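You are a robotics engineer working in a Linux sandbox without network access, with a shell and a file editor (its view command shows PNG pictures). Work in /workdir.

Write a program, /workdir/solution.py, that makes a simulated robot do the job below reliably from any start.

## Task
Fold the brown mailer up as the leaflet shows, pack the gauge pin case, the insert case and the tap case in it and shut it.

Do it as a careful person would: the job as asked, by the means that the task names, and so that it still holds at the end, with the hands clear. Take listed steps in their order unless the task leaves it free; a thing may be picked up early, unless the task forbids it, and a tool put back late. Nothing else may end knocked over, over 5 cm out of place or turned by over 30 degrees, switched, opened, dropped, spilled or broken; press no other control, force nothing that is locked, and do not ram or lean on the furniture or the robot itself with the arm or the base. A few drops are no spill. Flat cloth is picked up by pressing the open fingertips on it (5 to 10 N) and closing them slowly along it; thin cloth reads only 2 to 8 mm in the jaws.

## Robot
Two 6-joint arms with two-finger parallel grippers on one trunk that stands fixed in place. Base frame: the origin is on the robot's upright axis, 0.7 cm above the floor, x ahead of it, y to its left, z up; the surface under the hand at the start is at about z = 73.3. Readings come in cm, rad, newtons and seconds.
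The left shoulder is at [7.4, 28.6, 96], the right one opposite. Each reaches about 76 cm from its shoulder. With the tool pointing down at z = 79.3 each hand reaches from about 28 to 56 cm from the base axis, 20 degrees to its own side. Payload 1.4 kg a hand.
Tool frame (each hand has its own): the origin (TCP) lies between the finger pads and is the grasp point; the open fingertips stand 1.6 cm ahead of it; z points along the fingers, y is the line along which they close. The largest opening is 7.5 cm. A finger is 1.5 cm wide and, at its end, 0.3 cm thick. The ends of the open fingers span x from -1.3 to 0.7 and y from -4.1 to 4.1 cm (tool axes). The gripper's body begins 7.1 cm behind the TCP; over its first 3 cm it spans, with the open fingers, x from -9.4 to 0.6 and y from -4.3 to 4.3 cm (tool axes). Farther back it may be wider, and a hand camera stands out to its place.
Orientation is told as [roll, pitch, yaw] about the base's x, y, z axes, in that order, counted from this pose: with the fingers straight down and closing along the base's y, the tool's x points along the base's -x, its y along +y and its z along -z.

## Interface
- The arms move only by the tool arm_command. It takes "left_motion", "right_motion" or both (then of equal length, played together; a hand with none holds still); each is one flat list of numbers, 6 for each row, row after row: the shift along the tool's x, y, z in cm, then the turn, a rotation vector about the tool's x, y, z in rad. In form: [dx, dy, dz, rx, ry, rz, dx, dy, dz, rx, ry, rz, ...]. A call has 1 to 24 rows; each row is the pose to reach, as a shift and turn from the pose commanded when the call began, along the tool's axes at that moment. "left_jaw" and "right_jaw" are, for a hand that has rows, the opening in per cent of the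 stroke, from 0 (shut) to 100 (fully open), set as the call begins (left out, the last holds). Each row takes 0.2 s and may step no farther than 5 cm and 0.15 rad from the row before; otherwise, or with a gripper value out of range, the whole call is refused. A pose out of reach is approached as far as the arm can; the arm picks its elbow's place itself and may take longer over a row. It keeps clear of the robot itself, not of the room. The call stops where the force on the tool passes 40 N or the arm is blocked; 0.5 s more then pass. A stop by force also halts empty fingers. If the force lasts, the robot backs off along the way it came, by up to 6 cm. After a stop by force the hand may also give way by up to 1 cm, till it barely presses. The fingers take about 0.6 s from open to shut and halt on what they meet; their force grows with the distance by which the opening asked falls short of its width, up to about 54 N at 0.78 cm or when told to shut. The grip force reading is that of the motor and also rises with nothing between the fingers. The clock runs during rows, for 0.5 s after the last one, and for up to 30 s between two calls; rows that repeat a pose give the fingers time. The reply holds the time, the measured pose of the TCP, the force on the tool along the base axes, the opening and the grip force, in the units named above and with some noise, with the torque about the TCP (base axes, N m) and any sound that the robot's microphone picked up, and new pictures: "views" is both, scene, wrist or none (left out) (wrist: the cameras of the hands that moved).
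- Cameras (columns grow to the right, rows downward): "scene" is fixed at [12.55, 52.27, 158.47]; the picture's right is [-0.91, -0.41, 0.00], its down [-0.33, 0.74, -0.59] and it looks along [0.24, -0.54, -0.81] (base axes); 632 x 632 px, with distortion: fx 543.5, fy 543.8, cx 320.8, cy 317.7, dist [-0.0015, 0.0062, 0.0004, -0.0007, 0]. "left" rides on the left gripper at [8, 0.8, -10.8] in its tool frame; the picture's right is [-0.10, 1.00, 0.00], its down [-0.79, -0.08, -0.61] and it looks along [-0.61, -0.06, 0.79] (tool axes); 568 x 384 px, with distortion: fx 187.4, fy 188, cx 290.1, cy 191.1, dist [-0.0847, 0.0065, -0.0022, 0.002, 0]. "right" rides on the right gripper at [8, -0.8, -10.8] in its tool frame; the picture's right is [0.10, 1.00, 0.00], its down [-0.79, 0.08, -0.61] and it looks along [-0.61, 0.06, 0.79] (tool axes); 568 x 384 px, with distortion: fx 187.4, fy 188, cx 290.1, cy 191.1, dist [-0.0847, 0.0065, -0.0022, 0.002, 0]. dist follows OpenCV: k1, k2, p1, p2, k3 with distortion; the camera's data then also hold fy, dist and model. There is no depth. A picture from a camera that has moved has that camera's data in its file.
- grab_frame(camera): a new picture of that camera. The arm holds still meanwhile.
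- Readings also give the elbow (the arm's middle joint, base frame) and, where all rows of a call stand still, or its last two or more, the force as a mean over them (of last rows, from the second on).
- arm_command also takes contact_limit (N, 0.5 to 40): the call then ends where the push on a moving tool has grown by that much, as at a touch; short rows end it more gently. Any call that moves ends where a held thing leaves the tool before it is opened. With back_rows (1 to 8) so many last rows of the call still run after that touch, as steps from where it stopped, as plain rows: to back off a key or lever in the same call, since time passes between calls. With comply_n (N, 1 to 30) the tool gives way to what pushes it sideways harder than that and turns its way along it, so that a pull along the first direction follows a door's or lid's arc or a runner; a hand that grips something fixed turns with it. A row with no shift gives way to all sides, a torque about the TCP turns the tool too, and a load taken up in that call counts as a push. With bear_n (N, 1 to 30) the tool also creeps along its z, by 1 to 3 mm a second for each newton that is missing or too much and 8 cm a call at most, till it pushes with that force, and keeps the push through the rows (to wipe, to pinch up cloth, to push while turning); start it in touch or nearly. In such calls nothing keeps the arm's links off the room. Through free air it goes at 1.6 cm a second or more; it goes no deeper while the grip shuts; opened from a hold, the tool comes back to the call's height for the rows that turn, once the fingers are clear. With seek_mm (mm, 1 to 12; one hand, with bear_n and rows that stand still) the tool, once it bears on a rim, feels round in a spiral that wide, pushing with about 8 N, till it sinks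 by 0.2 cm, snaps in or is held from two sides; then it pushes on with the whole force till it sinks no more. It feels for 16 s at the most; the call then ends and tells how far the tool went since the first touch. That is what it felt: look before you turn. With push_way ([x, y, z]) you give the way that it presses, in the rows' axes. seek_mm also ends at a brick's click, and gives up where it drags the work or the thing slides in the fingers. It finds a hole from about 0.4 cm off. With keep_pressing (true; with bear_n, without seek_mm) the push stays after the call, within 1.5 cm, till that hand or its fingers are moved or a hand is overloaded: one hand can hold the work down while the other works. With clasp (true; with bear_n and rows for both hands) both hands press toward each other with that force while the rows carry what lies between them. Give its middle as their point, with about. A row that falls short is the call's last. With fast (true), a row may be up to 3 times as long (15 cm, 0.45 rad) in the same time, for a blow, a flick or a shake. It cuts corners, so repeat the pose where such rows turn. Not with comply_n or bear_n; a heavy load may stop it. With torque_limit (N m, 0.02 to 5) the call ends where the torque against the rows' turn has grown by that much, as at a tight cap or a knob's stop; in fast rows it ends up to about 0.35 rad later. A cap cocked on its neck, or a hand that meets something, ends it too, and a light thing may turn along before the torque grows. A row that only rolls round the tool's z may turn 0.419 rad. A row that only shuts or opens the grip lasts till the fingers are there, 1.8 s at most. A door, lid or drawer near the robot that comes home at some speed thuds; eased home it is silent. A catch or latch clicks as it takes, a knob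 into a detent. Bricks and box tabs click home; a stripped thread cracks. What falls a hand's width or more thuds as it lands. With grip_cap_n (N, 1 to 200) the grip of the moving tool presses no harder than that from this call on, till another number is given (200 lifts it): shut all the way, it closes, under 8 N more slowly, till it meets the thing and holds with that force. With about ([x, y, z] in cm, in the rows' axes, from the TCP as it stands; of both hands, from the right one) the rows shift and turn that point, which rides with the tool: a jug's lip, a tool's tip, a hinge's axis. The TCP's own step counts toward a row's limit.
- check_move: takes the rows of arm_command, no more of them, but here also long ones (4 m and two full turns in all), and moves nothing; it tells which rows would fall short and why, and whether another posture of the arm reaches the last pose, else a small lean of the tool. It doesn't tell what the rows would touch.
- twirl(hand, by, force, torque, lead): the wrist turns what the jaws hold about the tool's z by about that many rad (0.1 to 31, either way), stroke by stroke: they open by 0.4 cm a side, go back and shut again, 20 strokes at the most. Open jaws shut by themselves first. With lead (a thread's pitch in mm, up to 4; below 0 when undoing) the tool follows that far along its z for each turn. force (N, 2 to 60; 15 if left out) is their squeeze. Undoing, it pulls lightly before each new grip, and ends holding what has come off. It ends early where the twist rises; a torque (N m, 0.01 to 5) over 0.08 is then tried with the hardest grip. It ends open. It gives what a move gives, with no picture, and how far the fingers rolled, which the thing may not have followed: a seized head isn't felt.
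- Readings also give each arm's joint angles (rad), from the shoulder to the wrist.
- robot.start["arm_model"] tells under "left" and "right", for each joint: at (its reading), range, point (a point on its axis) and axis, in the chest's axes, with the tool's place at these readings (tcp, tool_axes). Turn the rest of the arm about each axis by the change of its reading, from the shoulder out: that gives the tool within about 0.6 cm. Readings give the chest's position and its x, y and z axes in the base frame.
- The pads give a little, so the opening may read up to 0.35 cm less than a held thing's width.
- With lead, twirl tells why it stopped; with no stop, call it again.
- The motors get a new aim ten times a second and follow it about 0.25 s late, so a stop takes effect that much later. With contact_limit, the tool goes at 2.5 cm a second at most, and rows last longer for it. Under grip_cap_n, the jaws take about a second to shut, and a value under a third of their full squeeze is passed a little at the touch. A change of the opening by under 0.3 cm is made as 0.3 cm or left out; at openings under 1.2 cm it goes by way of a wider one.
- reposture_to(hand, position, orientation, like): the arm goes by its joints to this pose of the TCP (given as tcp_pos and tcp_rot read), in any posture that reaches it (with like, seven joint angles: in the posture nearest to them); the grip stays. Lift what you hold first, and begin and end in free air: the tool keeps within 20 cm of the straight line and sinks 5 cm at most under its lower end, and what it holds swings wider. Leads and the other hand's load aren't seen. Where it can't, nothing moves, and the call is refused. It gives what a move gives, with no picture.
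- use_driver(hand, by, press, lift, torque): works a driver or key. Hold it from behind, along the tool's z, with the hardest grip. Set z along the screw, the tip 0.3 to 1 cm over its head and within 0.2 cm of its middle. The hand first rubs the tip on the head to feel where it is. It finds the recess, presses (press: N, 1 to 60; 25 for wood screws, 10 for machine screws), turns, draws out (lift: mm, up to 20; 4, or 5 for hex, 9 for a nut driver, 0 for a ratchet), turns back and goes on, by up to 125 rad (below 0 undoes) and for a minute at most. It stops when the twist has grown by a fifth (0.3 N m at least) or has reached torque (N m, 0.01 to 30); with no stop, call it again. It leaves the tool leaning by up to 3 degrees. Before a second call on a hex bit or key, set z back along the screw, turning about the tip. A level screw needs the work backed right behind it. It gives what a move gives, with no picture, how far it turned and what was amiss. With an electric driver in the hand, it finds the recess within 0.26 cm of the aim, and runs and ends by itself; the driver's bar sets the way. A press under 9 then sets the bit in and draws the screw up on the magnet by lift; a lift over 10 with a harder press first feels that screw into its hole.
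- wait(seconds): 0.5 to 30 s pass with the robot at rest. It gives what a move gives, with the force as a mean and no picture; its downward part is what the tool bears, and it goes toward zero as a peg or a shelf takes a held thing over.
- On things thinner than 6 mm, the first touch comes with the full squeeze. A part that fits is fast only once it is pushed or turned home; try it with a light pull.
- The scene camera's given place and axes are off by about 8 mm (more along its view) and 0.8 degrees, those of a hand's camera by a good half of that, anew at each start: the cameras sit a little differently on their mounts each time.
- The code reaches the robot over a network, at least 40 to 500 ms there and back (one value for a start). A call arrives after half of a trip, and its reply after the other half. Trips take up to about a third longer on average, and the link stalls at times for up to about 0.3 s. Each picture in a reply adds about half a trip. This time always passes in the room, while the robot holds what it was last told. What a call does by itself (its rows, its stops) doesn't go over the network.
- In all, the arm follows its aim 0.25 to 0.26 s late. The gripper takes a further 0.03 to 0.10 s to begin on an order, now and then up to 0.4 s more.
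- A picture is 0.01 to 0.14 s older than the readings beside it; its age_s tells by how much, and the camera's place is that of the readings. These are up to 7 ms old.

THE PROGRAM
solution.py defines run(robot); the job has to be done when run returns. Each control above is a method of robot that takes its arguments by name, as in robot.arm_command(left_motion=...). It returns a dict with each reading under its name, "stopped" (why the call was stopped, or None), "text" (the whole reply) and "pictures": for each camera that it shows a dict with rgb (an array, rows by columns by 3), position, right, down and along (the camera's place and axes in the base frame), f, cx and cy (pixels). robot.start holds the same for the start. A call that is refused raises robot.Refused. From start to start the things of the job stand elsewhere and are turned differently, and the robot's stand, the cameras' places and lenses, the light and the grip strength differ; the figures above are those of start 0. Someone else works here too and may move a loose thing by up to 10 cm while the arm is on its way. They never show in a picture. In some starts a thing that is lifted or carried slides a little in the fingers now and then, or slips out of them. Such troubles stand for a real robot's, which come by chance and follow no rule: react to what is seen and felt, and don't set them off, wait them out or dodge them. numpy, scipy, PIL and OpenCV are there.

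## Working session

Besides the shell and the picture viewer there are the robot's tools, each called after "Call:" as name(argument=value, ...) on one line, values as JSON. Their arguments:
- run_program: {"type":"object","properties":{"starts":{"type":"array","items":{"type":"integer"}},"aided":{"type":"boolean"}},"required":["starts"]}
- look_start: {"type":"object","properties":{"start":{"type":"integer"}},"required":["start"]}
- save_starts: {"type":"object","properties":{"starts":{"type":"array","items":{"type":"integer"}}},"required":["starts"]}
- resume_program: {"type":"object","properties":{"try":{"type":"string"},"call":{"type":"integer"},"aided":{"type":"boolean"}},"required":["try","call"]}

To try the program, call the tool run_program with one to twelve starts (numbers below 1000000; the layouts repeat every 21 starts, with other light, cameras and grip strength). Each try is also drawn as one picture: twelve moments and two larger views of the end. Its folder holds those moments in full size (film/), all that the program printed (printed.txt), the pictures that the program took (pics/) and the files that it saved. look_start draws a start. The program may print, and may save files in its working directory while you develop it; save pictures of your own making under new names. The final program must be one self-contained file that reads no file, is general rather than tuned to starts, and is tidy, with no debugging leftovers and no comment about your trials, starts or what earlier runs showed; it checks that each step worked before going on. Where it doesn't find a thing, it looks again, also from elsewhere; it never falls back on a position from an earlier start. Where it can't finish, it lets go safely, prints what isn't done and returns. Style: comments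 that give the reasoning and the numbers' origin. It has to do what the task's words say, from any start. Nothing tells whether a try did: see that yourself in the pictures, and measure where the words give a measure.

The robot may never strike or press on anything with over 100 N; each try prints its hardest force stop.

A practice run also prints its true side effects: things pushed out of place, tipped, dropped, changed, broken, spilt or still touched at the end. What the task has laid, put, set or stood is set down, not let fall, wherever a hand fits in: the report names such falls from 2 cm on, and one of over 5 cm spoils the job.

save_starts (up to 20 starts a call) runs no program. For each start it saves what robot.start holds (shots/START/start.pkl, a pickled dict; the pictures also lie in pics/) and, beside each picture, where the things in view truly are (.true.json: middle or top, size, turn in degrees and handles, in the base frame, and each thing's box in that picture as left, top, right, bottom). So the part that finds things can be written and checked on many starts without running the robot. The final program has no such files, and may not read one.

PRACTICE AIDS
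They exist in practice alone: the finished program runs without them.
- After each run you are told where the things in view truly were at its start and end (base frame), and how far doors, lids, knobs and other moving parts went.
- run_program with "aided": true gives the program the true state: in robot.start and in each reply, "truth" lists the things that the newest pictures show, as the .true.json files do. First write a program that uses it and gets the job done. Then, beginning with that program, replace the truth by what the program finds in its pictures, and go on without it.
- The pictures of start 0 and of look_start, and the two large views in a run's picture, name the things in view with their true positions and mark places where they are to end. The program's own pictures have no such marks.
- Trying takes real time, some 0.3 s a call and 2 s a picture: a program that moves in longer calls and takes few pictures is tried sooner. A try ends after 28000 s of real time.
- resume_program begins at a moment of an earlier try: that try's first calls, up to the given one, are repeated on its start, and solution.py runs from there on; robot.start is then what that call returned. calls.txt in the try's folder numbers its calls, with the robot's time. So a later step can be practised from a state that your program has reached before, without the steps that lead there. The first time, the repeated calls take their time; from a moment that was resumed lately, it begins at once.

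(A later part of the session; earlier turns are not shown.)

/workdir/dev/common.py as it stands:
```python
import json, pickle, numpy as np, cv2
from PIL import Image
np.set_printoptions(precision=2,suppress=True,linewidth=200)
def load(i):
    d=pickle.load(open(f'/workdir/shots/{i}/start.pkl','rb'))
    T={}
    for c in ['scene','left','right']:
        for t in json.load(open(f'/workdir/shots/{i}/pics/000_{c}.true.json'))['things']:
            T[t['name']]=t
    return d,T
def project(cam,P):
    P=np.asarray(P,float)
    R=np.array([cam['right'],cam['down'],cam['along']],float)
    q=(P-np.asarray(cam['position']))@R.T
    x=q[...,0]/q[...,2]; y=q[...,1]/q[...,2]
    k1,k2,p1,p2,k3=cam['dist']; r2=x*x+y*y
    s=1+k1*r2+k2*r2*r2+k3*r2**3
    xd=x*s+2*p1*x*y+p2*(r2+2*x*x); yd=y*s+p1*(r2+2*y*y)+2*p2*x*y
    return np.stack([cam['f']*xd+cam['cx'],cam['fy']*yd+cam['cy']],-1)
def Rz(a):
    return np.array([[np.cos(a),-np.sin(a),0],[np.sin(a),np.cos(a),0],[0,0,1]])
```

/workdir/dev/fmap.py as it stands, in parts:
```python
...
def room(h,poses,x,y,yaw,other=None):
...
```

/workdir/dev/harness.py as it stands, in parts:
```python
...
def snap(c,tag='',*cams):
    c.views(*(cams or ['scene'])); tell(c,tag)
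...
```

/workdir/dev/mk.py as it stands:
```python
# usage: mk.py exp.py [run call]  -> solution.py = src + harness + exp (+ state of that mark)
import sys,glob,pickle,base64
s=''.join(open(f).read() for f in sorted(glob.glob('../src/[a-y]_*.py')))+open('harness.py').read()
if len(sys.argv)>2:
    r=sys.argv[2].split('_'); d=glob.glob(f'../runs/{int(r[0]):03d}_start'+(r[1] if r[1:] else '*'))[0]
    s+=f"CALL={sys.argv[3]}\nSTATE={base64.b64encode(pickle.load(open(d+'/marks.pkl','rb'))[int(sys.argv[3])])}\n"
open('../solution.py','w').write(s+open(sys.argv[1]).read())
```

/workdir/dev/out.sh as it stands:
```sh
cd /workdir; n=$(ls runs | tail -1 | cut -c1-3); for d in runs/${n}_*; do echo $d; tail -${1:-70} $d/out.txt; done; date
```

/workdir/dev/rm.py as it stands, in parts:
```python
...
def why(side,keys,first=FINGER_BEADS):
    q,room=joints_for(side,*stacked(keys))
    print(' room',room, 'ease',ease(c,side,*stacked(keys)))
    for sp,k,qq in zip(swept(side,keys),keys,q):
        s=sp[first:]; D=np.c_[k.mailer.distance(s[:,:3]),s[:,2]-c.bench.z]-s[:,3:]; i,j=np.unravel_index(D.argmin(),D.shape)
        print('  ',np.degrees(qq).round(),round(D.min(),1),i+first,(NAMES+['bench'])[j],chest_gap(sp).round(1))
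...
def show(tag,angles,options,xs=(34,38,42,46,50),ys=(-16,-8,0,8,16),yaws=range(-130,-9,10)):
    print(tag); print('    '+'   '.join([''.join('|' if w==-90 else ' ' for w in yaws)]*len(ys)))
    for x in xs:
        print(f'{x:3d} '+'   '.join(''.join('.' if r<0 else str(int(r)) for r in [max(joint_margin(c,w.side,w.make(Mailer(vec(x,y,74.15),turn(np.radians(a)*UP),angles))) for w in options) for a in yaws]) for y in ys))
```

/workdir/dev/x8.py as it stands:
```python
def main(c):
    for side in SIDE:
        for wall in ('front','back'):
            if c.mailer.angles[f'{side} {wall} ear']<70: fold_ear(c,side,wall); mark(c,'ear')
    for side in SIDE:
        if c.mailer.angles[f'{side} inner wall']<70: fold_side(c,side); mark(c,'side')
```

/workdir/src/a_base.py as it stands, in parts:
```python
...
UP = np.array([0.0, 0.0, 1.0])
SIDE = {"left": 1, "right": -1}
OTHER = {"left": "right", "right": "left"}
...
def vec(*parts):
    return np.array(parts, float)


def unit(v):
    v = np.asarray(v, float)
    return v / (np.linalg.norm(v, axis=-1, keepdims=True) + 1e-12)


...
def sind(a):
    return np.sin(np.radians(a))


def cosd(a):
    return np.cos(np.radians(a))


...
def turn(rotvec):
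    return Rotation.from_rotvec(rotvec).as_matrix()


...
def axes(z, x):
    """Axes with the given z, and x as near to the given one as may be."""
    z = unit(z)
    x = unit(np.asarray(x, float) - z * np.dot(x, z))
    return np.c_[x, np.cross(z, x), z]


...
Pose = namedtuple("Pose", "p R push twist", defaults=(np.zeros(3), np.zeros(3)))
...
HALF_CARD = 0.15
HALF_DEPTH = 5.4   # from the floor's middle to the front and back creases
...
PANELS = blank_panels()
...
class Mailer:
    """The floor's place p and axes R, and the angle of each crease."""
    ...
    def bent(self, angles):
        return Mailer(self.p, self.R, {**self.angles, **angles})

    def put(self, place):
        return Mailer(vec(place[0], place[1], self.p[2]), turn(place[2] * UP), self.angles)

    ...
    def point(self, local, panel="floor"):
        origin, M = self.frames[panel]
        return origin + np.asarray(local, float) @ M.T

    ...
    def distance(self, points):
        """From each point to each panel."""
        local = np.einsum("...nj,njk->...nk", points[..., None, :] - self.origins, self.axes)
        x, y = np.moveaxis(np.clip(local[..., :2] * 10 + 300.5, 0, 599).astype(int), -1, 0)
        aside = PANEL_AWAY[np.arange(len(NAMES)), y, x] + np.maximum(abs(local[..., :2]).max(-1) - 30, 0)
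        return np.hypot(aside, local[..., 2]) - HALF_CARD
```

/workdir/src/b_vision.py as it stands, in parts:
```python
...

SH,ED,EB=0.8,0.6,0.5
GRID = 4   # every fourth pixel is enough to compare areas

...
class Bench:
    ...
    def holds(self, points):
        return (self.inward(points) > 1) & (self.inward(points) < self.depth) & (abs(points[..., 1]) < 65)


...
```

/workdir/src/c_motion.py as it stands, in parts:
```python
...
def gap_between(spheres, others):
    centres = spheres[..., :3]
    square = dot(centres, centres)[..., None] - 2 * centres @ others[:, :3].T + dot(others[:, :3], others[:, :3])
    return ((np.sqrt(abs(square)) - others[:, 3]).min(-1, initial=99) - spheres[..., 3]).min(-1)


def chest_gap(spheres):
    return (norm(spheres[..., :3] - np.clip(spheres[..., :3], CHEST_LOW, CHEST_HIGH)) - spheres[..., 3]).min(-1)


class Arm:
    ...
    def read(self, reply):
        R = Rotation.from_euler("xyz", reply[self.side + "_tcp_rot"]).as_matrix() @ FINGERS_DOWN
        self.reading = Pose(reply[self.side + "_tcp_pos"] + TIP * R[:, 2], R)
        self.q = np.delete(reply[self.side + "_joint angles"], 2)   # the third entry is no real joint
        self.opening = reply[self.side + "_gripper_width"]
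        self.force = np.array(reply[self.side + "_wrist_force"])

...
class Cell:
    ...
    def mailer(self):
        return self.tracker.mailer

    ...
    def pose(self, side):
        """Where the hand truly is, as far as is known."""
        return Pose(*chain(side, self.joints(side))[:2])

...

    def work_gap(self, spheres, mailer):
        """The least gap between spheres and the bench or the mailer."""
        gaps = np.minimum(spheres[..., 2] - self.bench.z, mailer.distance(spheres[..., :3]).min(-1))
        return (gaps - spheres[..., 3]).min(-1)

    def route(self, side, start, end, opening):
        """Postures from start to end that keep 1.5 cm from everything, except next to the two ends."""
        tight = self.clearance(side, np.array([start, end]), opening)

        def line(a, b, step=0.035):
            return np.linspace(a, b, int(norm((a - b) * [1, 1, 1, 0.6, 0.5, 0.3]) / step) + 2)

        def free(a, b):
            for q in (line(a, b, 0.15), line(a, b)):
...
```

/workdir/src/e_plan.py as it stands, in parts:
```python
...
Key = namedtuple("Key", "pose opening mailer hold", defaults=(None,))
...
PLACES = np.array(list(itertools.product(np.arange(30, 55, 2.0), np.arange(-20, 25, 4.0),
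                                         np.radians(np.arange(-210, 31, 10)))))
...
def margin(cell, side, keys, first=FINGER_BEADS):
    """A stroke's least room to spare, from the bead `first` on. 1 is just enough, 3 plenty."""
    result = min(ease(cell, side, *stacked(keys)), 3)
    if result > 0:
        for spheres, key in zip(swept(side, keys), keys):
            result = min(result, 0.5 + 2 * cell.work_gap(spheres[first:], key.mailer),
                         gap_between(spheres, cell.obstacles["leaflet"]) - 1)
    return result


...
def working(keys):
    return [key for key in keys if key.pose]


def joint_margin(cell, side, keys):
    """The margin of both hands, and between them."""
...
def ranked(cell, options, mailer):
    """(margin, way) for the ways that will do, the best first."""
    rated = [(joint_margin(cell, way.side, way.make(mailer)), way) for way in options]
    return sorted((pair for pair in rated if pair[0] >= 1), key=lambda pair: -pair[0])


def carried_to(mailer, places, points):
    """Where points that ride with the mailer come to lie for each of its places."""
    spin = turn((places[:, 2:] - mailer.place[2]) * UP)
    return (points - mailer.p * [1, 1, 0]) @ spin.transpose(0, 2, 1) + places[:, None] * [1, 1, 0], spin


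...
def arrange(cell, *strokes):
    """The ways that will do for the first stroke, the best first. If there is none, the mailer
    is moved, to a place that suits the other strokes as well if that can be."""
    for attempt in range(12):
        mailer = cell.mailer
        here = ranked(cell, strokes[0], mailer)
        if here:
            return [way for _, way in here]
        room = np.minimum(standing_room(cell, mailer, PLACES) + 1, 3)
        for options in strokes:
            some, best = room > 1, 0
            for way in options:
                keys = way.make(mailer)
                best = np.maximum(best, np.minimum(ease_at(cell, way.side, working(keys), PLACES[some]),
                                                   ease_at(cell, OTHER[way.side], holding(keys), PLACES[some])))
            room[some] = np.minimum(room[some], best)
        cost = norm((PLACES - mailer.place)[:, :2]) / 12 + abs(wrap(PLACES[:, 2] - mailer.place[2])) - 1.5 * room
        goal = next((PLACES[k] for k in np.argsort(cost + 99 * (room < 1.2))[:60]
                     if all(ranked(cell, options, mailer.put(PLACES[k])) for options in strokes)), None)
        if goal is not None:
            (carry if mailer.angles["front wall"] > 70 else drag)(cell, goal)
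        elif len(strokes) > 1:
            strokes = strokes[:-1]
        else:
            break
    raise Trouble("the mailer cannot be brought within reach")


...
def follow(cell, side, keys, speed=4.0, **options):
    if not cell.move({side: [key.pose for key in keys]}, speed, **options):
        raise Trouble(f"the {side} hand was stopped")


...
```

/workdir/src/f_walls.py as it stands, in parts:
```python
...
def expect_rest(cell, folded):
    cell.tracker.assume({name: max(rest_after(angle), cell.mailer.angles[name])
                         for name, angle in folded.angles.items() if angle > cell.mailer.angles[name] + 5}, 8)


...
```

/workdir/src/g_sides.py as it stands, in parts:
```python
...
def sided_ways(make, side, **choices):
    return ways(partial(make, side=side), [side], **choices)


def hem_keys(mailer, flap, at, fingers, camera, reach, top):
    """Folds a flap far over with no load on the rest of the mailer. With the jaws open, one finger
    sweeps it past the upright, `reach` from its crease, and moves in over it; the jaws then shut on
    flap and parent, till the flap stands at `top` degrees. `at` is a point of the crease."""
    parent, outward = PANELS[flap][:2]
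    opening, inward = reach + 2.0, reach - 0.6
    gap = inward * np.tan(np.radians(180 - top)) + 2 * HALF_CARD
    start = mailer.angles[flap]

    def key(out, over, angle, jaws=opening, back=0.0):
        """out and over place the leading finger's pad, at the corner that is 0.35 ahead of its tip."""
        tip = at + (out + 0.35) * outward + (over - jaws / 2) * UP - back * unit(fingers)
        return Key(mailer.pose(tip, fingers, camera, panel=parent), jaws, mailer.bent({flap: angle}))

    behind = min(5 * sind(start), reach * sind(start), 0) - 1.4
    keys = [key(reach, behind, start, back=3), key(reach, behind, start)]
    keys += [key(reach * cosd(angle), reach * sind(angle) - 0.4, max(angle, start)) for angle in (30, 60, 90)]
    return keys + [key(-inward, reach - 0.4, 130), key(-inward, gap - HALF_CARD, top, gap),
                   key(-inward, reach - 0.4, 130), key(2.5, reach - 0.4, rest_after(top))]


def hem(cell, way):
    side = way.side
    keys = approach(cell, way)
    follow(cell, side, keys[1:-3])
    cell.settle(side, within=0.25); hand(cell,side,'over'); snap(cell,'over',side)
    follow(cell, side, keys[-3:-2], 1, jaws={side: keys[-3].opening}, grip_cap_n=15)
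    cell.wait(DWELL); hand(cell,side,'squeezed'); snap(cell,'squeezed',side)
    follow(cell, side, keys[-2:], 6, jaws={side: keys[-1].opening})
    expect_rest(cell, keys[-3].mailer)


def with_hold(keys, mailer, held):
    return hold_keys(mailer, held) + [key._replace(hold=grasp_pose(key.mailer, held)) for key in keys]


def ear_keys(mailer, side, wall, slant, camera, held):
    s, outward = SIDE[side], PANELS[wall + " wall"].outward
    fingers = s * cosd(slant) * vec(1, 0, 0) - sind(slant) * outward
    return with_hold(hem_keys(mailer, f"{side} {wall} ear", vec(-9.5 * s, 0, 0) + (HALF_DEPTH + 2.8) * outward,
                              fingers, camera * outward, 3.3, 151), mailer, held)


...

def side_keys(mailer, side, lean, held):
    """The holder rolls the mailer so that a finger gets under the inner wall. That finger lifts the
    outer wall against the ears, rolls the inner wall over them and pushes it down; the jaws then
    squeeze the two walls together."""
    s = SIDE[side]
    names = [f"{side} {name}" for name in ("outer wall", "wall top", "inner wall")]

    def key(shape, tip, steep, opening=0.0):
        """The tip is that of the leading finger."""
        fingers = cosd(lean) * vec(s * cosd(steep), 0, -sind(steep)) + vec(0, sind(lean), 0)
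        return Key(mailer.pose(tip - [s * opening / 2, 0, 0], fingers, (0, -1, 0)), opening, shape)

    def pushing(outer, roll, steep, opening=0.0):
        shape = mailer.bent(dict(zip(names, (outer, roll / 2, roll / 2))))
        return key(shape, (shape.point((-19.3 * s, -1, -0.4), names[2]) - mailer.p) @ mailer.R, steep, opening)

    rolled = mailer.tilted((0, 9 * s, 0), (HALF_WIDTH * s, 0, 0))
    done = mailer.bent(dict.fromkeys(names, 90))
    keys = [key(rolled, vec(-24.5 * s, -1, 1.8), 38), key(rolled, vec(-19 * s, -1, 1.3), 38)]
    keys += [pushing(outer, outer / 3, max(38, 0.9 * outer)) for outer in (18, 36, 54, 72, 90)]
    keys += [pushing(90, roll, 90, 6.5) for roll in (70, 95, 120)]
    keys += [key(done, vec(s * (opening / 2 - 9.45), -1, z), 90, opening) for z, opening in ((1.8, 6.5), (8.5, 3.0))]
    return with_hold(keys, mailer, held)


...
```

```bash
cd /workdir && python - <<'E'
v=open('src/b_vision.py').read()
v=v.replace("SH,ED,EB=0.8,0.6,0.5\n","").replace("SH *","0.8 *").replace("ED *","0.6 *").replace("- EB)","- 0.5)")
open('src/b_vision.py','w').write(v)
f=open('src/g_sides.py').read()
a=f.index('def hem_keys'); b=f.index('def hem(')
f=f[:a]+'''def hem_keys(mailer, flap, hand, top):
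    """Folds a flap far over with little load on the rest of the mailer. With the jaws open, one
    finger sweeps it past the upright and moves in over it; the jaws then shut on flap and parent,
    till the flap stands at `top` degrees. hand(angle) gives, in the parent's axes, the point of the
    crease that the finger circles, the fingers' direction and the camera's side."""
    parent, outward = PANELS[flap][:2]
    opening, inward, start = 5.3, 2.7, mailer.angles[flap]
    gap = inward * np.tan(np.radians(180 - top)) + 2 * HALF_CARD

    def key(out, over, angle, jaws=opening, back=0.0):
        """out and over place the leading finger's pad, at the corner that is 0.35 ahead of its tip."""
        at, fingers, camera = hand(angle)
        across = axes(fingers, camera)[:, 1]
        tip = at + (out + 0.35) * outward + over * UP - jaws / 2 * across * np.sign(across[2]) - back * unit(fingers)
        return Key(mailer.pose(tip, fingers, camera, panel=parent), jaws, mailer.bent({flap: max(angle, start)}))

    behind = min(5 * sind(start), 0) - 1.4
    keys = [key(4.0, behind, 0, back=3), key(4.0, behind, 0)]
    keys += [key(reach * cosd(angle), reach * sind(angle) - 0.4, angle) for angle, reach in ((30, 4), (60, 3.7), (90, 3.3))]
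    keys += [key(-inward, 2.9, 130), key(-inward, gap - HALF_CARD, top, gap), key(-inward, 2.9, 130)]
    return keys + [key(1.5, 2.9, 90), key(3, 2.9, 90, back=4)]


'''+f[b:]
f=f.replace('''    follow(cell, side, keys[1:-3])
''','''    follow(cell, side, keys[1:3]); snap(cell,'30',OTHER[side])
    follow(cell, side, keys[3:-4])
''').replace("keys[-3:-2], 1, jaws={side: keys[-3].opening}","keys[-4:-3], 1, jaws={side: keys[-4].opening}").replace('''keys[-2:], 6, jaws={side: keys[-1].opening})
    expect_rest(cell, keys[-3].mailer)''','''keys[-3:], 6, jaws={side: keys[-1].opening})
    expect_rest(cell, keys[-4].mailer)''')
a=f.index('def ear_keys'); b=f.index('def side_keys')
f=f[:a]+'''def ear_keys(mailer, side, wall, camera, held):
    """The sweep goes by the ear's lower corner. Pushed higher up, the ear would tip its wall over
    and jam on the side wall."""
    s, up = SIDE[side], PANELS[wall + " wall"].outward

    def hand(angle):
        height, slant, skew = (np.interp(angle, (0, 90, 130), values) for values in ((1.2, 1.4, 2.8), (51, 49, 40), (0.15, 0, 0)))
        return vec(-9.5 * s, 0, 0) + (HALF_DEPTH + height) * up, vec(s * cosd(slant), 0, skew) - sind(slant) * up, camera * up

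    return with_hold(hem_keys(mailer, f"{side} {wall} ear", hand, 148), mailer, held)


def ear_ways(side, wall):
    return sided_ways(partial(ear_keys, wall=wall), side, camera=(1, -1), held=holds(side))


'''+f[b:]
open('src/g_sides.py','w').write(f)
f=open('src/e_plan.py').read()
f=f.replace('''    return sorted((pair for pair in rated if pair[0] >= 1), key=lambda pair: -pair[0])''','''    return sorted((pair for pair in rated if pair[0] >= 1), key=lambda pair: -min(pair[0], 2))''')
open('src/e_plan.py','w').write(f)
E
cd dev && cat > t.py <<'E'
exec(open('rm.py').read())
kw=dict(xs=(34,38,42,46),ys=(-8,0,8),yaws=range(-120,-59,10))
A={'front wall':84,'back wall':88,'left back ear':-13}
show('be',A,ear_ways('left','back'),**kw)
m=Mailer(vec(42,0,74.15),turn(np.radians(-90)*UP),A)
k=ear_keys(m,'left','back',1,holds('left')[0]); why('left',working(k))
E
python t.py; python mk.py x8.py 28_3 146
```

```text
be
       |         |         |   
 34 ..0....   ..00...   ..0000.
 38 .......   ...0...   ...000.
 42 .......   ...0...   ....00.
 46 .......   ....0..   ....00.
 room [0.11 0.17 0.63 0.49 0.33 0.26 0.26 0.26 0.38 0.51] ease 1.0539650440121378
   [ 0. 79. 37. 77. 51. 73.] 3.8 37 bench 6.8
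   [ 2. 79. 43. 69. 51. 76.] 1.5 37 bench 6.9
   [ 3. 63. 76. 49. 50. 82.] 1.2 54 left lid wing 9.6
   [ 5. 57. 88. 37. 49. 90.] 0.6 54 left lid wing 10.5
   [ 7. 54. 94. 28. 49. 99.] 0.1 54 left lid wing 11.0
   [  8.  55.  95.  22.  40. 103.] 0.4 38 left lid wing 10.8
   [  8.  54.  97.  20.  40. 103.] 0.6 38 left lid wing 10.9
   [  8.  55.  95.  22.  40. 103.] 0.4 38 left lid wing 10.8
   [ 5. 54. 94. 30. 49. 96.] 0.6 54 left lid wing 11.0
   [-1. 51. 92. 40. 49. 89.] 4.8 37 bench 11.5
```

```bash
cd /workdir && python - <<'E'
f=open('src/g_sides.py').read()
f=f.replace("        height, slant, skew = (np.interp(angle, (0, 90, 130), values) for values in ((1.2, 1.4, 2.8), (51, 49, 40), (0.15, 0, 0)))",
"""        height, slant, skew = (np.interp(angle, (0, 50, 110), values)
                               for values in ((1.2, 1.3, 2.8), (50, 49, 40), (0.08, 0, 0)))""")
open('src/g_sides.py','w').write(f)
E
cd dev; python t.py | head -6; python mk.py x8.py 28_3 146
```

```text
be
       |         |         |   
 34 ..1....   ..11...   ..1110.
 38 ..1....   ..11...   ...110.
 42 .......   ...1...   ...110.
 46 .......   ....0..   ....10.
```

Call:
resume_program(try="028_start3", call=146, aided=true)

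```text
start 3: the program ran to its end; ended at 353 s after 55 calls; force stops 0; side effects: none; picture: runs/030_start3/film.png
truly, at the start (base frame, cm): brown mailer middle [42.0, 0.8, 74.2], turned -110.0 degrees; gauge pin case middle [44.8, -24.6, 74.9], turned -126.0 degrees; brown mailer inside top [42.4, 0.6, 74.4], turned -110.0 degrees; insert case middle [55.7, 45.8, 74.9], turned -39.0 degrees; tap case middle [61.0, -29.6, 74.9], turned -155.0 degrees; brown mailer front wall middle [34.2, 3.6, 74.2], turned to 0.0 degrees (shut 90.0, open 0.0); brown mailer left front ear middle [38.4, 14.7, 74.2], turned to -0.0 degrees (shut 90.0, open 0.0); brown mailer right front ear middle [30.3, -7.6, 74.2], turned to -0.0 degrees (shut 90.0, open 0.0); brown mailer left outer wall middle [46.4, 12.8, 74.2], turned to -0.0 degrees (shut 90.0, open 0.0); brown mailer left wall top middle [47.5, 15.8, 74.2], turned to 0.0 degrees (shut 90.0, open 0.0); brown mailer right outer wall middle [37.7, -11.2, 74.2], turned to -0.0 degrees (shut 90.0, open 0.0); brown mailer left inner wall middle [48.6, 18.8, 74.2], turned to 0.0 degrees (shut 90.0, open 0.0); brown mailer right wall top middle [36.6, -14.3, 74.2], turned to 0.0 degrees (shut 90.0, open 0.0); brown mailer back wall middle [49.8, -2.1, 74.2], turned to -0.0 degrees (shut 90.0, open 0.0); brown mailer right inner wall middle [35.5, -17.2, 74.2], turned to 0.0 degrees (shut 90.0, open 0.0); brown mailer left back ear middle [53.7, 9.1, 74.2], turned to 0.0 degrees (shut 90.0, open 0.0)
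truly, at the end (base frame, cm): brown mailer middle [50.8, -4.2, 74.2], turned -112.0 degrees; gauge pin case middle [45.0, -29.8, 74.9], turned -157.0 degrees; brown mailer inside top [51.2, -4.3, 74.4], turned -112.0 degrees; insert case middle [55.7, 45.8, 74.9], turned -39.0 degrees; brown mailer right front ear middle [40.5, -12.7, 76.9], turned to -14.5 degrees (shut 90.0, open 0.0); brown mailer left front ear middle [51.2, 6.0, 77.3], turned to 86.8 degrees (shut 90.0, open 0.0); brown mailer left wall top middle [56.8, 10.6, 74.3], turned to -0.0 degrees (shut 90.0, open 0.0); brown mailer left inner wall middle [58.0, 13.6, 74.3], turned to -0.0 degrees (shut 90.0, open 0.0); brown mailer front wall middle [45.4, -2.0, 77.1], turned to 81.7 degrees (shut 90.0, open 0.0); brown mailer left outer wall middle [55.6, 7.6, 74.2], turned to 0.3 degrees (shut 90.0, open 0.0); brown mailer right outer wall middle [46.1, -16.0, 74.2], turned to 0.0 degrees (shut 90.0, open 0.0); brown mailer right wall top middle [44.9, -19.0, 74.2], turned to -0.0 degrees (shut 90.0, open 0.0); brown mailer left back ear middle [61.1, 4.4, 76.9], turned to -13.4 degrees (shut 90.0, open 0.0); brown mailer right lid wing middle [53.5, -16.9, 85.2], turned to -5.3 degrees (shut 90.0, open 0.0); brown mailer right back ear middle [52.2, -17.5, 76.9], turned to -9.4 degrees (shut 90.0, open 0.0); brown mailer left lid wing middle [61.4, 3.2, 85.2], turned to 0.4 degrees (shut 90.0, open 0.0)
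truly, parts that move: brown mailer front wall turns from 90 (shut) to 0 (open) degrees: 0 at the start, 0 to 83.1 on the way, 81.7 at the end; brown mailer left front ear turns from 90 (shut) to 0 (open) degrees: -0 at the start, -15.5 to 147.2 on the way, 86.8 at the end; brown mailer right front ear turns from 90 (shut) to 0 (open) degrees: -0 at the start, -14.5 to -0 on the way, -14.5 at the end; brown mailer left outer wall turns from 90 (shut) to 0 (open) degrees: -0 at the start, -0 to 0.3 on the way, 0.3 at the end; brown mailer left wall top turns from 90 (shut) to 0 (open) degrees: 0 at the start, 0 to 0 on the way, -0 at the end; brown mailer right outer wall turns from 90 (shut) to 0 (open) degrees: -0 at the start, -0.1 to 0.7 on the way, 0 at the end; brown mailer left inner wall turns from 90 (shut) to 0 (open) degrees: 0 at the start, 0 to 0 on the way, -0 at the end; brown mailer right wall top turns from 90 (shut) to 0 (open) degrees: 0 at the start, 0 to 0 on the way, -0 at the end
```

```bash
sh /workdir/dev/out.sh | cut -c1-230
```

```text
runs/030_start3
  carry right {'slant': 75, 'along': 4, 'camera': 1} [  50.     -4.   -110.01] goal [  50.     -4.   -110.01]
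    158 r carried at [ 8.5 -0.8  3.4] err [ 0.2 -0.1  0. ] [-0. -1. -2.] F [-5. -3. -2.] T [ 10.  -7. -11.] w 0.25
  >> 164 carried 0.65 [49.9 -3.6 74.2] -110 | 50.2 -3.9 74.2 -111.0 0 FW=83/83 BW=86/82 RFE=-18/-14 RBE=-9/-9 RLW=-0/-5 LFE=-18/-16 LBE=-14/nan?
  ear left {'wall': 'front', 'side': 'left', 'camera': -1, 'held': Grasp(panel='front wall', along=5.0, slant=60, camera=1)}
  >> 187 30 [50.3 -3.7 74.1] -111 | 50.9 -4.4 74.3 -112.0 0 FW=83/82 BW=85/82 RFE=-17/-14 RBE=-9/-9 RLW=-0/-5 LFE=-18/24 LBE=-14/-13
    190 l over at [-7.1 -5.4  2.7] err [ 0.   0.1 -0.1] [-0. -0.  0.] F [-3.  8. -3.] T [-4.  9.  6.] w 5.25
  >> 191 over [50.3 -3.7 74.1] -111 | 50.9 -4.4 74.3 -112.0 0 FW=83/82 BW=85/82 RFE=-17/-14 RBE=-9/-9 RLW=-0/-5? LFE=-18/134 LBE=-14/-13
    193 l squeezed at [-7.  -4.7  3.4] err [0.2 0.2 0.5] [-0. -1. -0.] F [ 1. -4.  2.] T [-8. 12.  9.] w 2.1
  >> 194 squeezed [50.3 -3.7 74.1] -111 | 51.0 -4.4 74.3 -112.0 0 FW=83/81 BW=85/82 RFE=-17/-14 RBE=-9/-9 RLW=-0/-5? LFE=-18/147 LBE=-14/-13
  >> 201 0.88 [50.4 -3.9 74.2] -111 | 50.8 -4.2 74.2 -112.0 0 FW=81/82 BW=80/82? RFE=-17/-14 RBE=-9/-9 RLW=-0/-5 LFE=88/87 LBE=-14/-13
== MARK 201 ear t 352.9 cpu 23
  File "solution.py", line 1801, in main
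    if c.mailer.angles[f'{side} {wall} ear']<70: fold_ear(c,side,wall); mark(c,'ear')
  File "solution.py", line 1711, in fold_ear
    way = arrange(cell, ear_ways(side, wall), *later_strokes())[0]; print('  ear',side,way.make.keywords)
  File "solution.py", line 1247, in arrange
    raise Trouble("the mailer cannot be brought within reach")
<run_path>.Trouble: the mailer cannot be brought within reach
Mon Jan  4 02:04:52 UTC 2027
```

```bash
cd /workdir && python - <<'E'
f=open('src/e_plan.py').read()
f=f.replace('''            result = min(result, 0.5 + 2 * cell.work_gap(spheres[first:], key.mailer),
                         gap_between(spheres, cell.obstacles["leaflet"]) - 1)
''','''            # The beads stand out a little beyond the hand, and card may be brushed.
            result = min(result, 0.5 + 2 * cell.bench_gap(spheres[first:]), 1.7 + 2 * card_gap(spheres[first:], key.mailer),
                         gap_between(spheres, cell.obstacles["leaflet"]) - 1)
''')
f=f.replace("-min(pair[0], 2))","-min(pair[0], 2.5))")
f=f.replace('''        goal = next((PLACES[k] for k in np.argsort(cost + 99 * (room < 1.2))[:60]
                     if all(ranked(cell, options, mailer.put(PLACES[k])) for options in strokes)), None)
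''','''        order = [k for k in np.argsort(cost) if room[k] > 1.2]
        goal = next((PLACES[k] for k in order[:30] + order[30::5]
                     if all(will_do(cell, options, mailer.put(PLACES[k])) for options in strokes)), None)
''')
f=f.replace('''def carried_to(''','''def will_do(cell, options, mailer):
    return any(joint_margin(cell, way.side, way.make(mailer)) > 1.3 for way in options)


def carried_to(''')
open('src/e_plan.py','w').write(f)
c=open('src/c_motion.py').read()
a=c.index('    def work_gap'); b=c.index('    def route')
c=c[:a]+'''    def bench_gap(self, spheres):
        return (spheres[..., 2] - spheres[..., 3]).min(-1) - self.bench.z

    def work_gap(self, spheres, mailer):
        return np.minimum(self.bench_gap(spheres), card_gap(spheres, mailer))

'''+c[b:]
c=c.replace('''def chest_gap(''','''def card_gap(spheres, mailer):
    return (mailer.distance(spheres[..., :3]).min(-1) - spheres[..., 3]).min(-1)


def chest_gap(''')
open('src/c_motion.py','w').write(c)
E
cd dev; python t.py | head -6; python mk.py x8.py 30_3 201
```

```text
be
       |         |         |   
 34 ..1....   ..22...   ..2220.
 38 ..1....   ..12...   ...220.
 42 .......   ...2...   ...120.
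 46 .......   ....0..   ....20.
```

Call:
resume_program(try="030_start3", call=201, aided=true)

```text
start 3: the program ran to its end; ended at 353 s after 0 calls; force stops 0; side effects: none; picture: runs/031_start3/film.png
truly, at the start (base frame, cm): brown mailer middle [42.0, 0.8, 74.2], turned -110.0 degrees; gauge pin case middle [44.8, -24.6, 74.9], turned -126.0 degrees; brown mailer inside top [42.4, 0.6, 74.4], turned -110.0 degrees; insert case middle [55.7, 45.8, 74.9], turned -39.0 degrees; tap case middle [61.0, -29.6, 74.9], turned -155.0 degrees; brown mailer front wall middle [34.2, 3.6, 74.2], turned to 0.0 degrees (shut 90.0, open 0.0); brown mailer left front ear middle [38.4, 14.7, 74.2], turned to -0.0 degrees (shut 90.0, open 0.0); brown mailer right front ear middle [30.3, -7.6, 74.2], turned to -0.0 degrees (shut 90.0, open 0.0); brown mailer left outer wall middle [46.4, 12.8, 74.2], turned to -0.0 degrees (shut 90.0, open 0.0); brown mailer left wall top middle [47.5, 15.8, 74.2], turned to 0.0 degrees (shut 90.0, open 0.0); brown mailer right outer wall middle [37.7, -11.2, 74.2], turned to -0.0 degrees (shut 90.0, open 0.0); brown mailer left inner wall middle [48.6, 18.8, 74.2], turned to 0.0 degrees (shut 90.0, open 0.0); brown mailer right wall top middle [36.6, -14.3, 74.2], turned to 0.0 degrees (shut 90.0, open 0.0); brown mailer back wall middle [49.8, -2.1, 74.2], turned to -0.0 degrees (shut 90.0, open 0.0); brown mailer right inner wall middle [35.5, -17.2, 74.2], turned to 0.0 degrees (shut 90.0, open 0.0); brown mailer left back ear middle [53.7, 9.1, 74.2], turned to 0.0 degrees (shut 90.0, open 0.0)
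truly, at the end (base frame, cm): brown mailer middle [50.8, -4.2, 74.2], turned -112.0 degrees; gauge pin case middle [45.0, -29.8, 74.9], turned -157.0 degrees; brown mailer inside top [51.2, -4.3, 74.4], turned -112.0 degrees; insert case middle [55.7, 45.8, 74.9], turned -39.0 degrees; brown mailer right front ear middle [40.5, -12.7, 76.9], turned to -14.5 degrees (shut 90.0, open 0.0); brown mailer left front ear middle [51.2, 6.0, 77.3], turned to 86.8 degrees (shut 90.0, open 0.0); brown mailer left wall top middle [56.8, 10.6, 74.3], turned to -0.0 degrees (shut 90.0, open 0.0); brown mailer left inner wall middle [58.0, 13.6, 74.3], turned to -0.0 degrees (shut 90.0, open 0.0); brown mailer front wall middle [45.4, -2.0, 77.1], turned to 81.7 degrees (shut 90.0, open 0.0); brown mailer left outer wall middle [55.6, 7.6, 74.2], turned to 0.3 degrees (shut 90.0, open 0.0); brown mailer right outer wall middle [46.1, -16.0, 74.2], turned to 0.0 degrees (shut 90.0, open 0.0); brown mailer right wall top middle [44.9, -19.0, 74.2], turned to -0.0 degrees (shut 90.0, open 0.0); brown mailer left back ear middle [61.1, 4.4, 76.9], turned to -13.4 degrees (shut 90.0, open 0.0); brown mailer right lid wing middle [53.5, -16.9, 85.2], turned to -5.3 degrees (shut 90.0, open 0.0); brown mailer right back ear middle [52.2, -17.5, 76.9], turned to -9.4 degrees (shut 90.0, open 0.0); brown mailer left lid wing middle [61.4, 3.2, 85.2], turned to 0.4 degrees (shut 90.0, open 0.0)
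truly, parts that move: brown mailer front wall turns from 90 (shut) to 0 (open) degrees: 0 at the start, 0 to 83.1 on the way, 81.7 at the end; brown mailer left front ear turns from 90 (shut) to 0 (open) degrees: -0 at the start, -15.5 to 147.2 on the way, 86.8 at the end; brown mailer right front ear turns from 90 (shut) to 0 (open) degrees: -0 at the start, -14.5 to -0 on the way, -14.5 at the end; brown mailer left outer wall turns from 90 (shut) to 0 (open) degrees: -0 at the start, -0 to 0.3 on the way, 0.3 at the end; brown mailer left wall top turns from 90 (shut) to 0 (open) degrees: 0 at the start, 0 to 0 on the way, -0 at the end; brown mailer right outer wall turns from 90 (shut) to 0 (open) degrees: -0 at the start, -0.1 to 0.7 on the way, 0 at the end; brown mailer left inner wall turns from 90 (shut) to 0 (open) degrees: 0 at the start, 0 to 0 on the way, -0 at the end; brown mailer right wall top turns from 90 (shut) to 0 (open) degrees: 0 at the start, 0 to 0 on the way, -0 at the end
```

```bash
sh /workdir/dev/out.sh | sed -E 's/ [LR][FB]E=[-0-9]+\/-[0-9]+\??//g; s/ RLW=[^ ]+//; s/\[[^]]*\] -?[0-9]+ \|/|/' | cut -c1-200
```

```text
runs/031_start3
  File "solution.py", line 1812, in main
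    if c.mailer.angles[f'{side} {wall} ear']<70: fold_ear(c,side,wall); mark(c,'ear')
  File "solution.py", line 1722, in fold_ear
    way = arrange(cell, ear_ways(side, wall), *later_strokes())[0]; print('  ear',side,way.make.keywords)
  File "solution.py", line 1258, in arrange
    raise Trouble("the mailer cannot be brought within reach")
<run_path>.Trouble: the mailer cannot be brought within reach
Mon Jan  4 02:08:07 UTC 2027
```

```bash
cd /workdir && python - <<'E'
f=open('src/g_sides.py').read()
f=f.replace('''hand(angle) gives, in the parent's axes, the point of the
    crease that the finger circles, the fingers' direction and the camera's side."""''','''hand(angle) gives the point of the crease that the
    finger circles and, in the floor's axes, the hand's axes."""''')
a=f.index("        at, fingers, camera = hand(angle)"); b=f.index("    behind = min(")
f=f[:a]+'''        at, R = hand(angle)
        R = mailer.R @ R
        leading = R[:, 1] * np.sign(R[:, 1] @ mailer.frames[parent][1][:, 2])
        tip = mailer.point(at + (out + 0.35) * outward + over * UP, parent) - jaws / 2 * leading - back * R[:, 2]
        return Key(Pose(tip, R), jaws, mailer.bent({flap: max(angle, start)}))

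'''+f[b:]
f=f.replace("vec(s * cosd(slant), 0, skew) - sind(slant) * up, camera * up","axes(vec(s * cosd(slant), 0, -sind(slant)) - skew * up, camera * UP)")
open('src/g_sides.py','w').write(f)
E
cd dev; cat > t.py <<'E'
exec(open('rm.py').read())
kw=dict(xs=(34,38,42,46),ys=(-8,0,8),yaws=range(-120,-59,10))
A={'front wall':82,'back wall':81,'left back ear':-13}
show('be',A,ear_ways('left','back'),**kw)
for yaw in (-100,-75):
  m=Mailer(vec(42,0,74.15),turn(np.radians(yaw)*UP),A)
  k=ear_keys(m,'left','back',1,holds('left')[0]); why('left',working(k)[:6])
E
python t.py
```

```text
be
       |         |         |   
 34 .01....   .022...   ..2220.
 38 ..2....   ..22...   ..0220.
 42 .......   ...20..   ...220.
 46 ...0...   ....0..   ....20.
 room [-0.19 -0.13  0.43  0.6   0.58  0.51] ease -1.89172755009389
   [ 2. 90. 14. 88. 51. 71.] 3.7 37 bench 4.7
   [ 4. 93. 14. 84. 51. 74.] 1.5 37 bench 4.3
   [ 4. 70. 61. 57. 50. 78.] 1.6 54 left lid wing 8.4
   [ 5. 64. 73. 48. 48. 83.] 2.1 37 bench 9.4
   [ 6. 64. 73. 46. 43. 85.] 1.6 45 left inner wall 9.3
   [ 9. 64. 75. 42. 40. 89.] 0.6 38 left lid wing 9.3
 room [ 0.4   0.33  0.19  0.06 -0.01 -0.11] ease -1.118521819488154
   [-4. 49. 98. 29. 50. 95.] 3.7 37 bench 11.7
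   [-1. 53. 99. 23. 50. 99.] 1.4 37 bench 11.2
   [  1.  44. 116.   9.  51. 107.] 1.6 54 left lid wing 12.5
   [  4.  42. 122.  -0.  50. 115.] 2.1 37 bench 12.8
   [  5.  43. 122.  -6.  47. 119.] 1.6 45 left inner wall 12.6
   [  9.  45. 121. -12.  45. 124.] 0.6 38 left lid wing 12.4
```

```bash
cd /workdir && python - <<'E'
f=open('src/g_sides.py').read()
a=f.index("        height, slant, skew ="); b=f.index("    return with_hold(hem_keys(mailer, f\"{side} {wall} ear\"")
f=f[:a]+'''        height, slant = (np.interp(angle, (0, 50, 110), values) for values in ((1.1, 1.3, 2.8), (50, 49, 40)))
        return (vec(-9.5 * s, 0, 0) + (HALF_DEPTH + height) * up,
                axes((s * cosd(slant), 0, -sind(slant)), (0, -roll, camera)))

'''+f[b:]
f=f.replace("def ear_keys(mailer, side, wall, camera, held)","def ear_keys(mailer, side, wall, camera, roll, held)").replace("camera=(1, -1), held=holds","camera=(1, -1), roll=(0, 0.15), held=holds")
f=f.replace("key(4.0, behind, 0, back=3), key(4.0, behind, 0)","key(4.2, behind, 0, back=3), key(4.2, behind, 0)")
open('src/g_sides.py','w').write(f)
E
cd dev; sed -i '5,$d' t.py; python t.py;  python mk.py x8.py 30_3 201; python dry.py 3; grep -v " at \[" ../tmp/out.txt | grep -v ">>" | cut -c1-150
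cat > o.sh <<'E'
sh /workdir/dev/out.sh ${1:-70} | sed -E 's/ [LR][FB]E=[-0-9]+\/(-[0-9]+|nan)\??//g; s/ [A-Z]+=-?[0-5]\/-?[0-5]\??( |$)/\1/g; s/\[[^]]*\] -?[0-9]+ \|/|/; s/Grasp\(panel=.front wall., //; s/ T \[[^]]*\]//; s/ +/ /g' | cut -c1-200
E
```

```text
be
       |         |         |   
 34 .011...   .0221..   .022210
 38 ..21...   ..221..   ..22210
 42 ..01...   ..021..   ...2210
 46 ...1...   ...21..   ...1210
  carry left {'slant': 75, 'along': -4, 'camera': -1} [ 44.    -4.   -90.01] goal [ 44.    -4.   -90.01]
  ear left {'wall': 'back', 'side': 'left', 'camera': 1, 'roll': 0.15, 'held': Grasp(panel='front wall', along=5.0, slant=60, camera=1)}
== MARK 256 ear t 64.49999999999999 cpu 7
  ear right {'wall': 'front', 'side': 'right', 'camera': 1, 'roll': 0, 'held': Grasp(panel='front wall', along=-5.0, slant=60, camera=-1)}
== MARK 290 ear t 107.4 cpu 9
  ear right {'wall': 'back', 'side': 'right', 'camera': 1, 'roll': 0, 'held': Grasp(panel='front wall', along=-5.0, slant=60, camera=-1)}
== MARK 320 ear t 141.50000000000003 cpu 11
  side left {'side': 'left', 'lean': 25, 'held': Grasp(panel='front wall', along=5.0, slant=45, camera=1)}
== MARK 369 side t 193.7000000000001 cpu 13
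  side right {'side': 'right', 'lean': 25, 'held': Grasp(panel='front wall', along=-5.0, slant=45, camera=-1)}
== MARK 416 side t 242.5000000000002 cpu 15
== MARK 416 end t 242.5000000000002 cpu 15
```

Call:
resume_program(try="030_start3", call=201, aided=true)

```text
start 3: the program ran to its end; ended at 700 s after 238 calls; force stops 0; side effects: none; picture: runs/032_start3/film.png
truly, at the start (base frame, cm): brown mailer middle [42.0, 0.8, 74.2], turned -110.0 degrees; gauge pin case middle [44.8, -24.6, 74.9], turned -126.0 degrees; brown mailer inside top [42.4, 0.6, 74.4], turned -110.0 degrees; insert case middle [55.7, 45.8, 74.9], turned -39.0 degrees; tap case middle [61.0, -29.6, 74.9], turned -155.0 degrees; brown mailer front wall middle [34.2, 3.6, 74.2], turned to 0.0 degrees (shut 90.0, open 0.0); brown mailer left front ear middle [38.4, 14.7, 74.2], turned to -0.0 degrees (shut 90.0, open 0.0); brown mailer right front ear middle [30.3, -7.6, 74.2], turned to -0.0 degrees (shut 90.0, open 0.0); brown mailer left outer wall middle [46.4, 12.8, 74.2], turned to -0.0 degrees (shut 90.0, open 0.0); brown mailer left wall top middle [47.5, 15.8, 74.2], turned to 0.0 degrees (shut 90.0, open 0.0); brown mailer right outer wall middle [37.7, -11.2, 74.2], turned to -0.0 degrees (shut 90.0, open 0.0); brown mailer left inner wall middle [48.6, 18.8, 74.2], turned to 0.0 degrees (shut 90.0, open 0.0); brown mailer right wall top middle [36.6, -14.3, 74.2], turned to 0.0 degrees (shut 90.0, open 0.0); brown mailer back wall middle [49.8, -2.1, 74.2], turned to -0.0 degrees (shut 90.0, open 0.0); brown mailer right inner wall middle [35.5, -17.2, 74.2], turned to 0.0 degrees (shut 90.0, open 0.0); brown mailer left back ear middle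 [53.7, 9.1, 74.2], turned to 0.0 degrees (shut 90.0, open 0.0)
truly, at the end (base frame, cm): brown mailer middle [45.7, -2.7, 74.2], turned -88.0 degrees; gauge pin case middle [46.1, -30.6, 74.9], turned -163.0 degrees; brown mailer inside top [46.1, -2.7, 74.4], turned -88.0 degrees; insert case middle [55.7, 45.8, 74.9], turned -39.0 degrees; tap case middle [57.7, -27.4, 74.9], turned -129.0 degrees; brown mailer right inner wall middle [46.0, -13.8, 80.8], turned to 66.1 degrees (shut 90.0, open 0.0); brown mailer left front ear middle [41.8, 6.8, 77.4], turned to 86.7 degrees (shut 90.0, open 0.0); brown mailer right wall top middle [46.1, -16.3, 79.0], turned to 34.6 degrees (shut 90.0, open 0.0); brown mailer right front ear middle [42.4, -12.4, 77.4], turned to 88.2 degrees (shut 90.0, open 0.0); brown mailer right outer wall middle [46.1, -14.4, 76.5], turned to 50.2 degrees (shut 90.0, open 0.0); brown mailer left inner wall middle [45.3, 9.6, 80.4], turned to 65.0 degrees (shut 90.0, open 0.0); brown mailer right back ear middle [49.5, -12.1, 77.3], turned to 89.6 degrees (shut 90.0, open 0.0); brown mailer right lid wing middle [53.3, -13.3, 85.2], turned to -4.0 degrees (shut 90.0, open 0.0); brown mailer left outer wall middle [45.3, 9.4, 76.1], turned to 39.3 degrees (shut 90.0, open 0.0); brown mailer left wall top middle [45.3, 11.7, 78.2], turned to 35.6 degrees (shut 90.0, open 0.0); brown mailer front wall middle [39.7, -2.9, 77.0], turned to 78.5 degrees (shut 90.0, open 0.0)
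truly, parts that move: brown mailer front wall turns from 90 (shut) to 0 (open) degrees: 0 at the start, 0 to 83 on the way, 78.5 at the end; brown mailer left front ear turns from 90 (shut) to 0 (open) degrees: -0 at the start, -0 to 100.7 on the way, 86.7 at the end; brown mailer right front ear turns from 90 (shut) to 0 (open) degrees: -0 at the start, -14.5 to 152.8 on the way, 88.2 at the end; brown mailer left outer wall turns from 90 (shut) to 0 (open) degrees: -0 at the start, -0 to 92.3 on the way, 39.3 at the end; brown mailer left wall top turns from 90 (shut) to 0 (open) degrees: 0 at the start, 0 to 67.8 on the way, 35.6 at the end; brown mailer right outer wall turns from 90 (shut) to 0 (open) degrees: -0 at the start, -0.1 to 93 on the way, 50.2 at the end; brown mailer left inner wall turns from 90 (shut) to 0 (open) degrees: 0 at the start, 0 to 119.8 on the way, 65 at the end; brown mailer right wall top turns from 90 (shut) to 0 (open) degrees: 0 at the start, -0.1 to 69 on the way, 34.6 at the end
```

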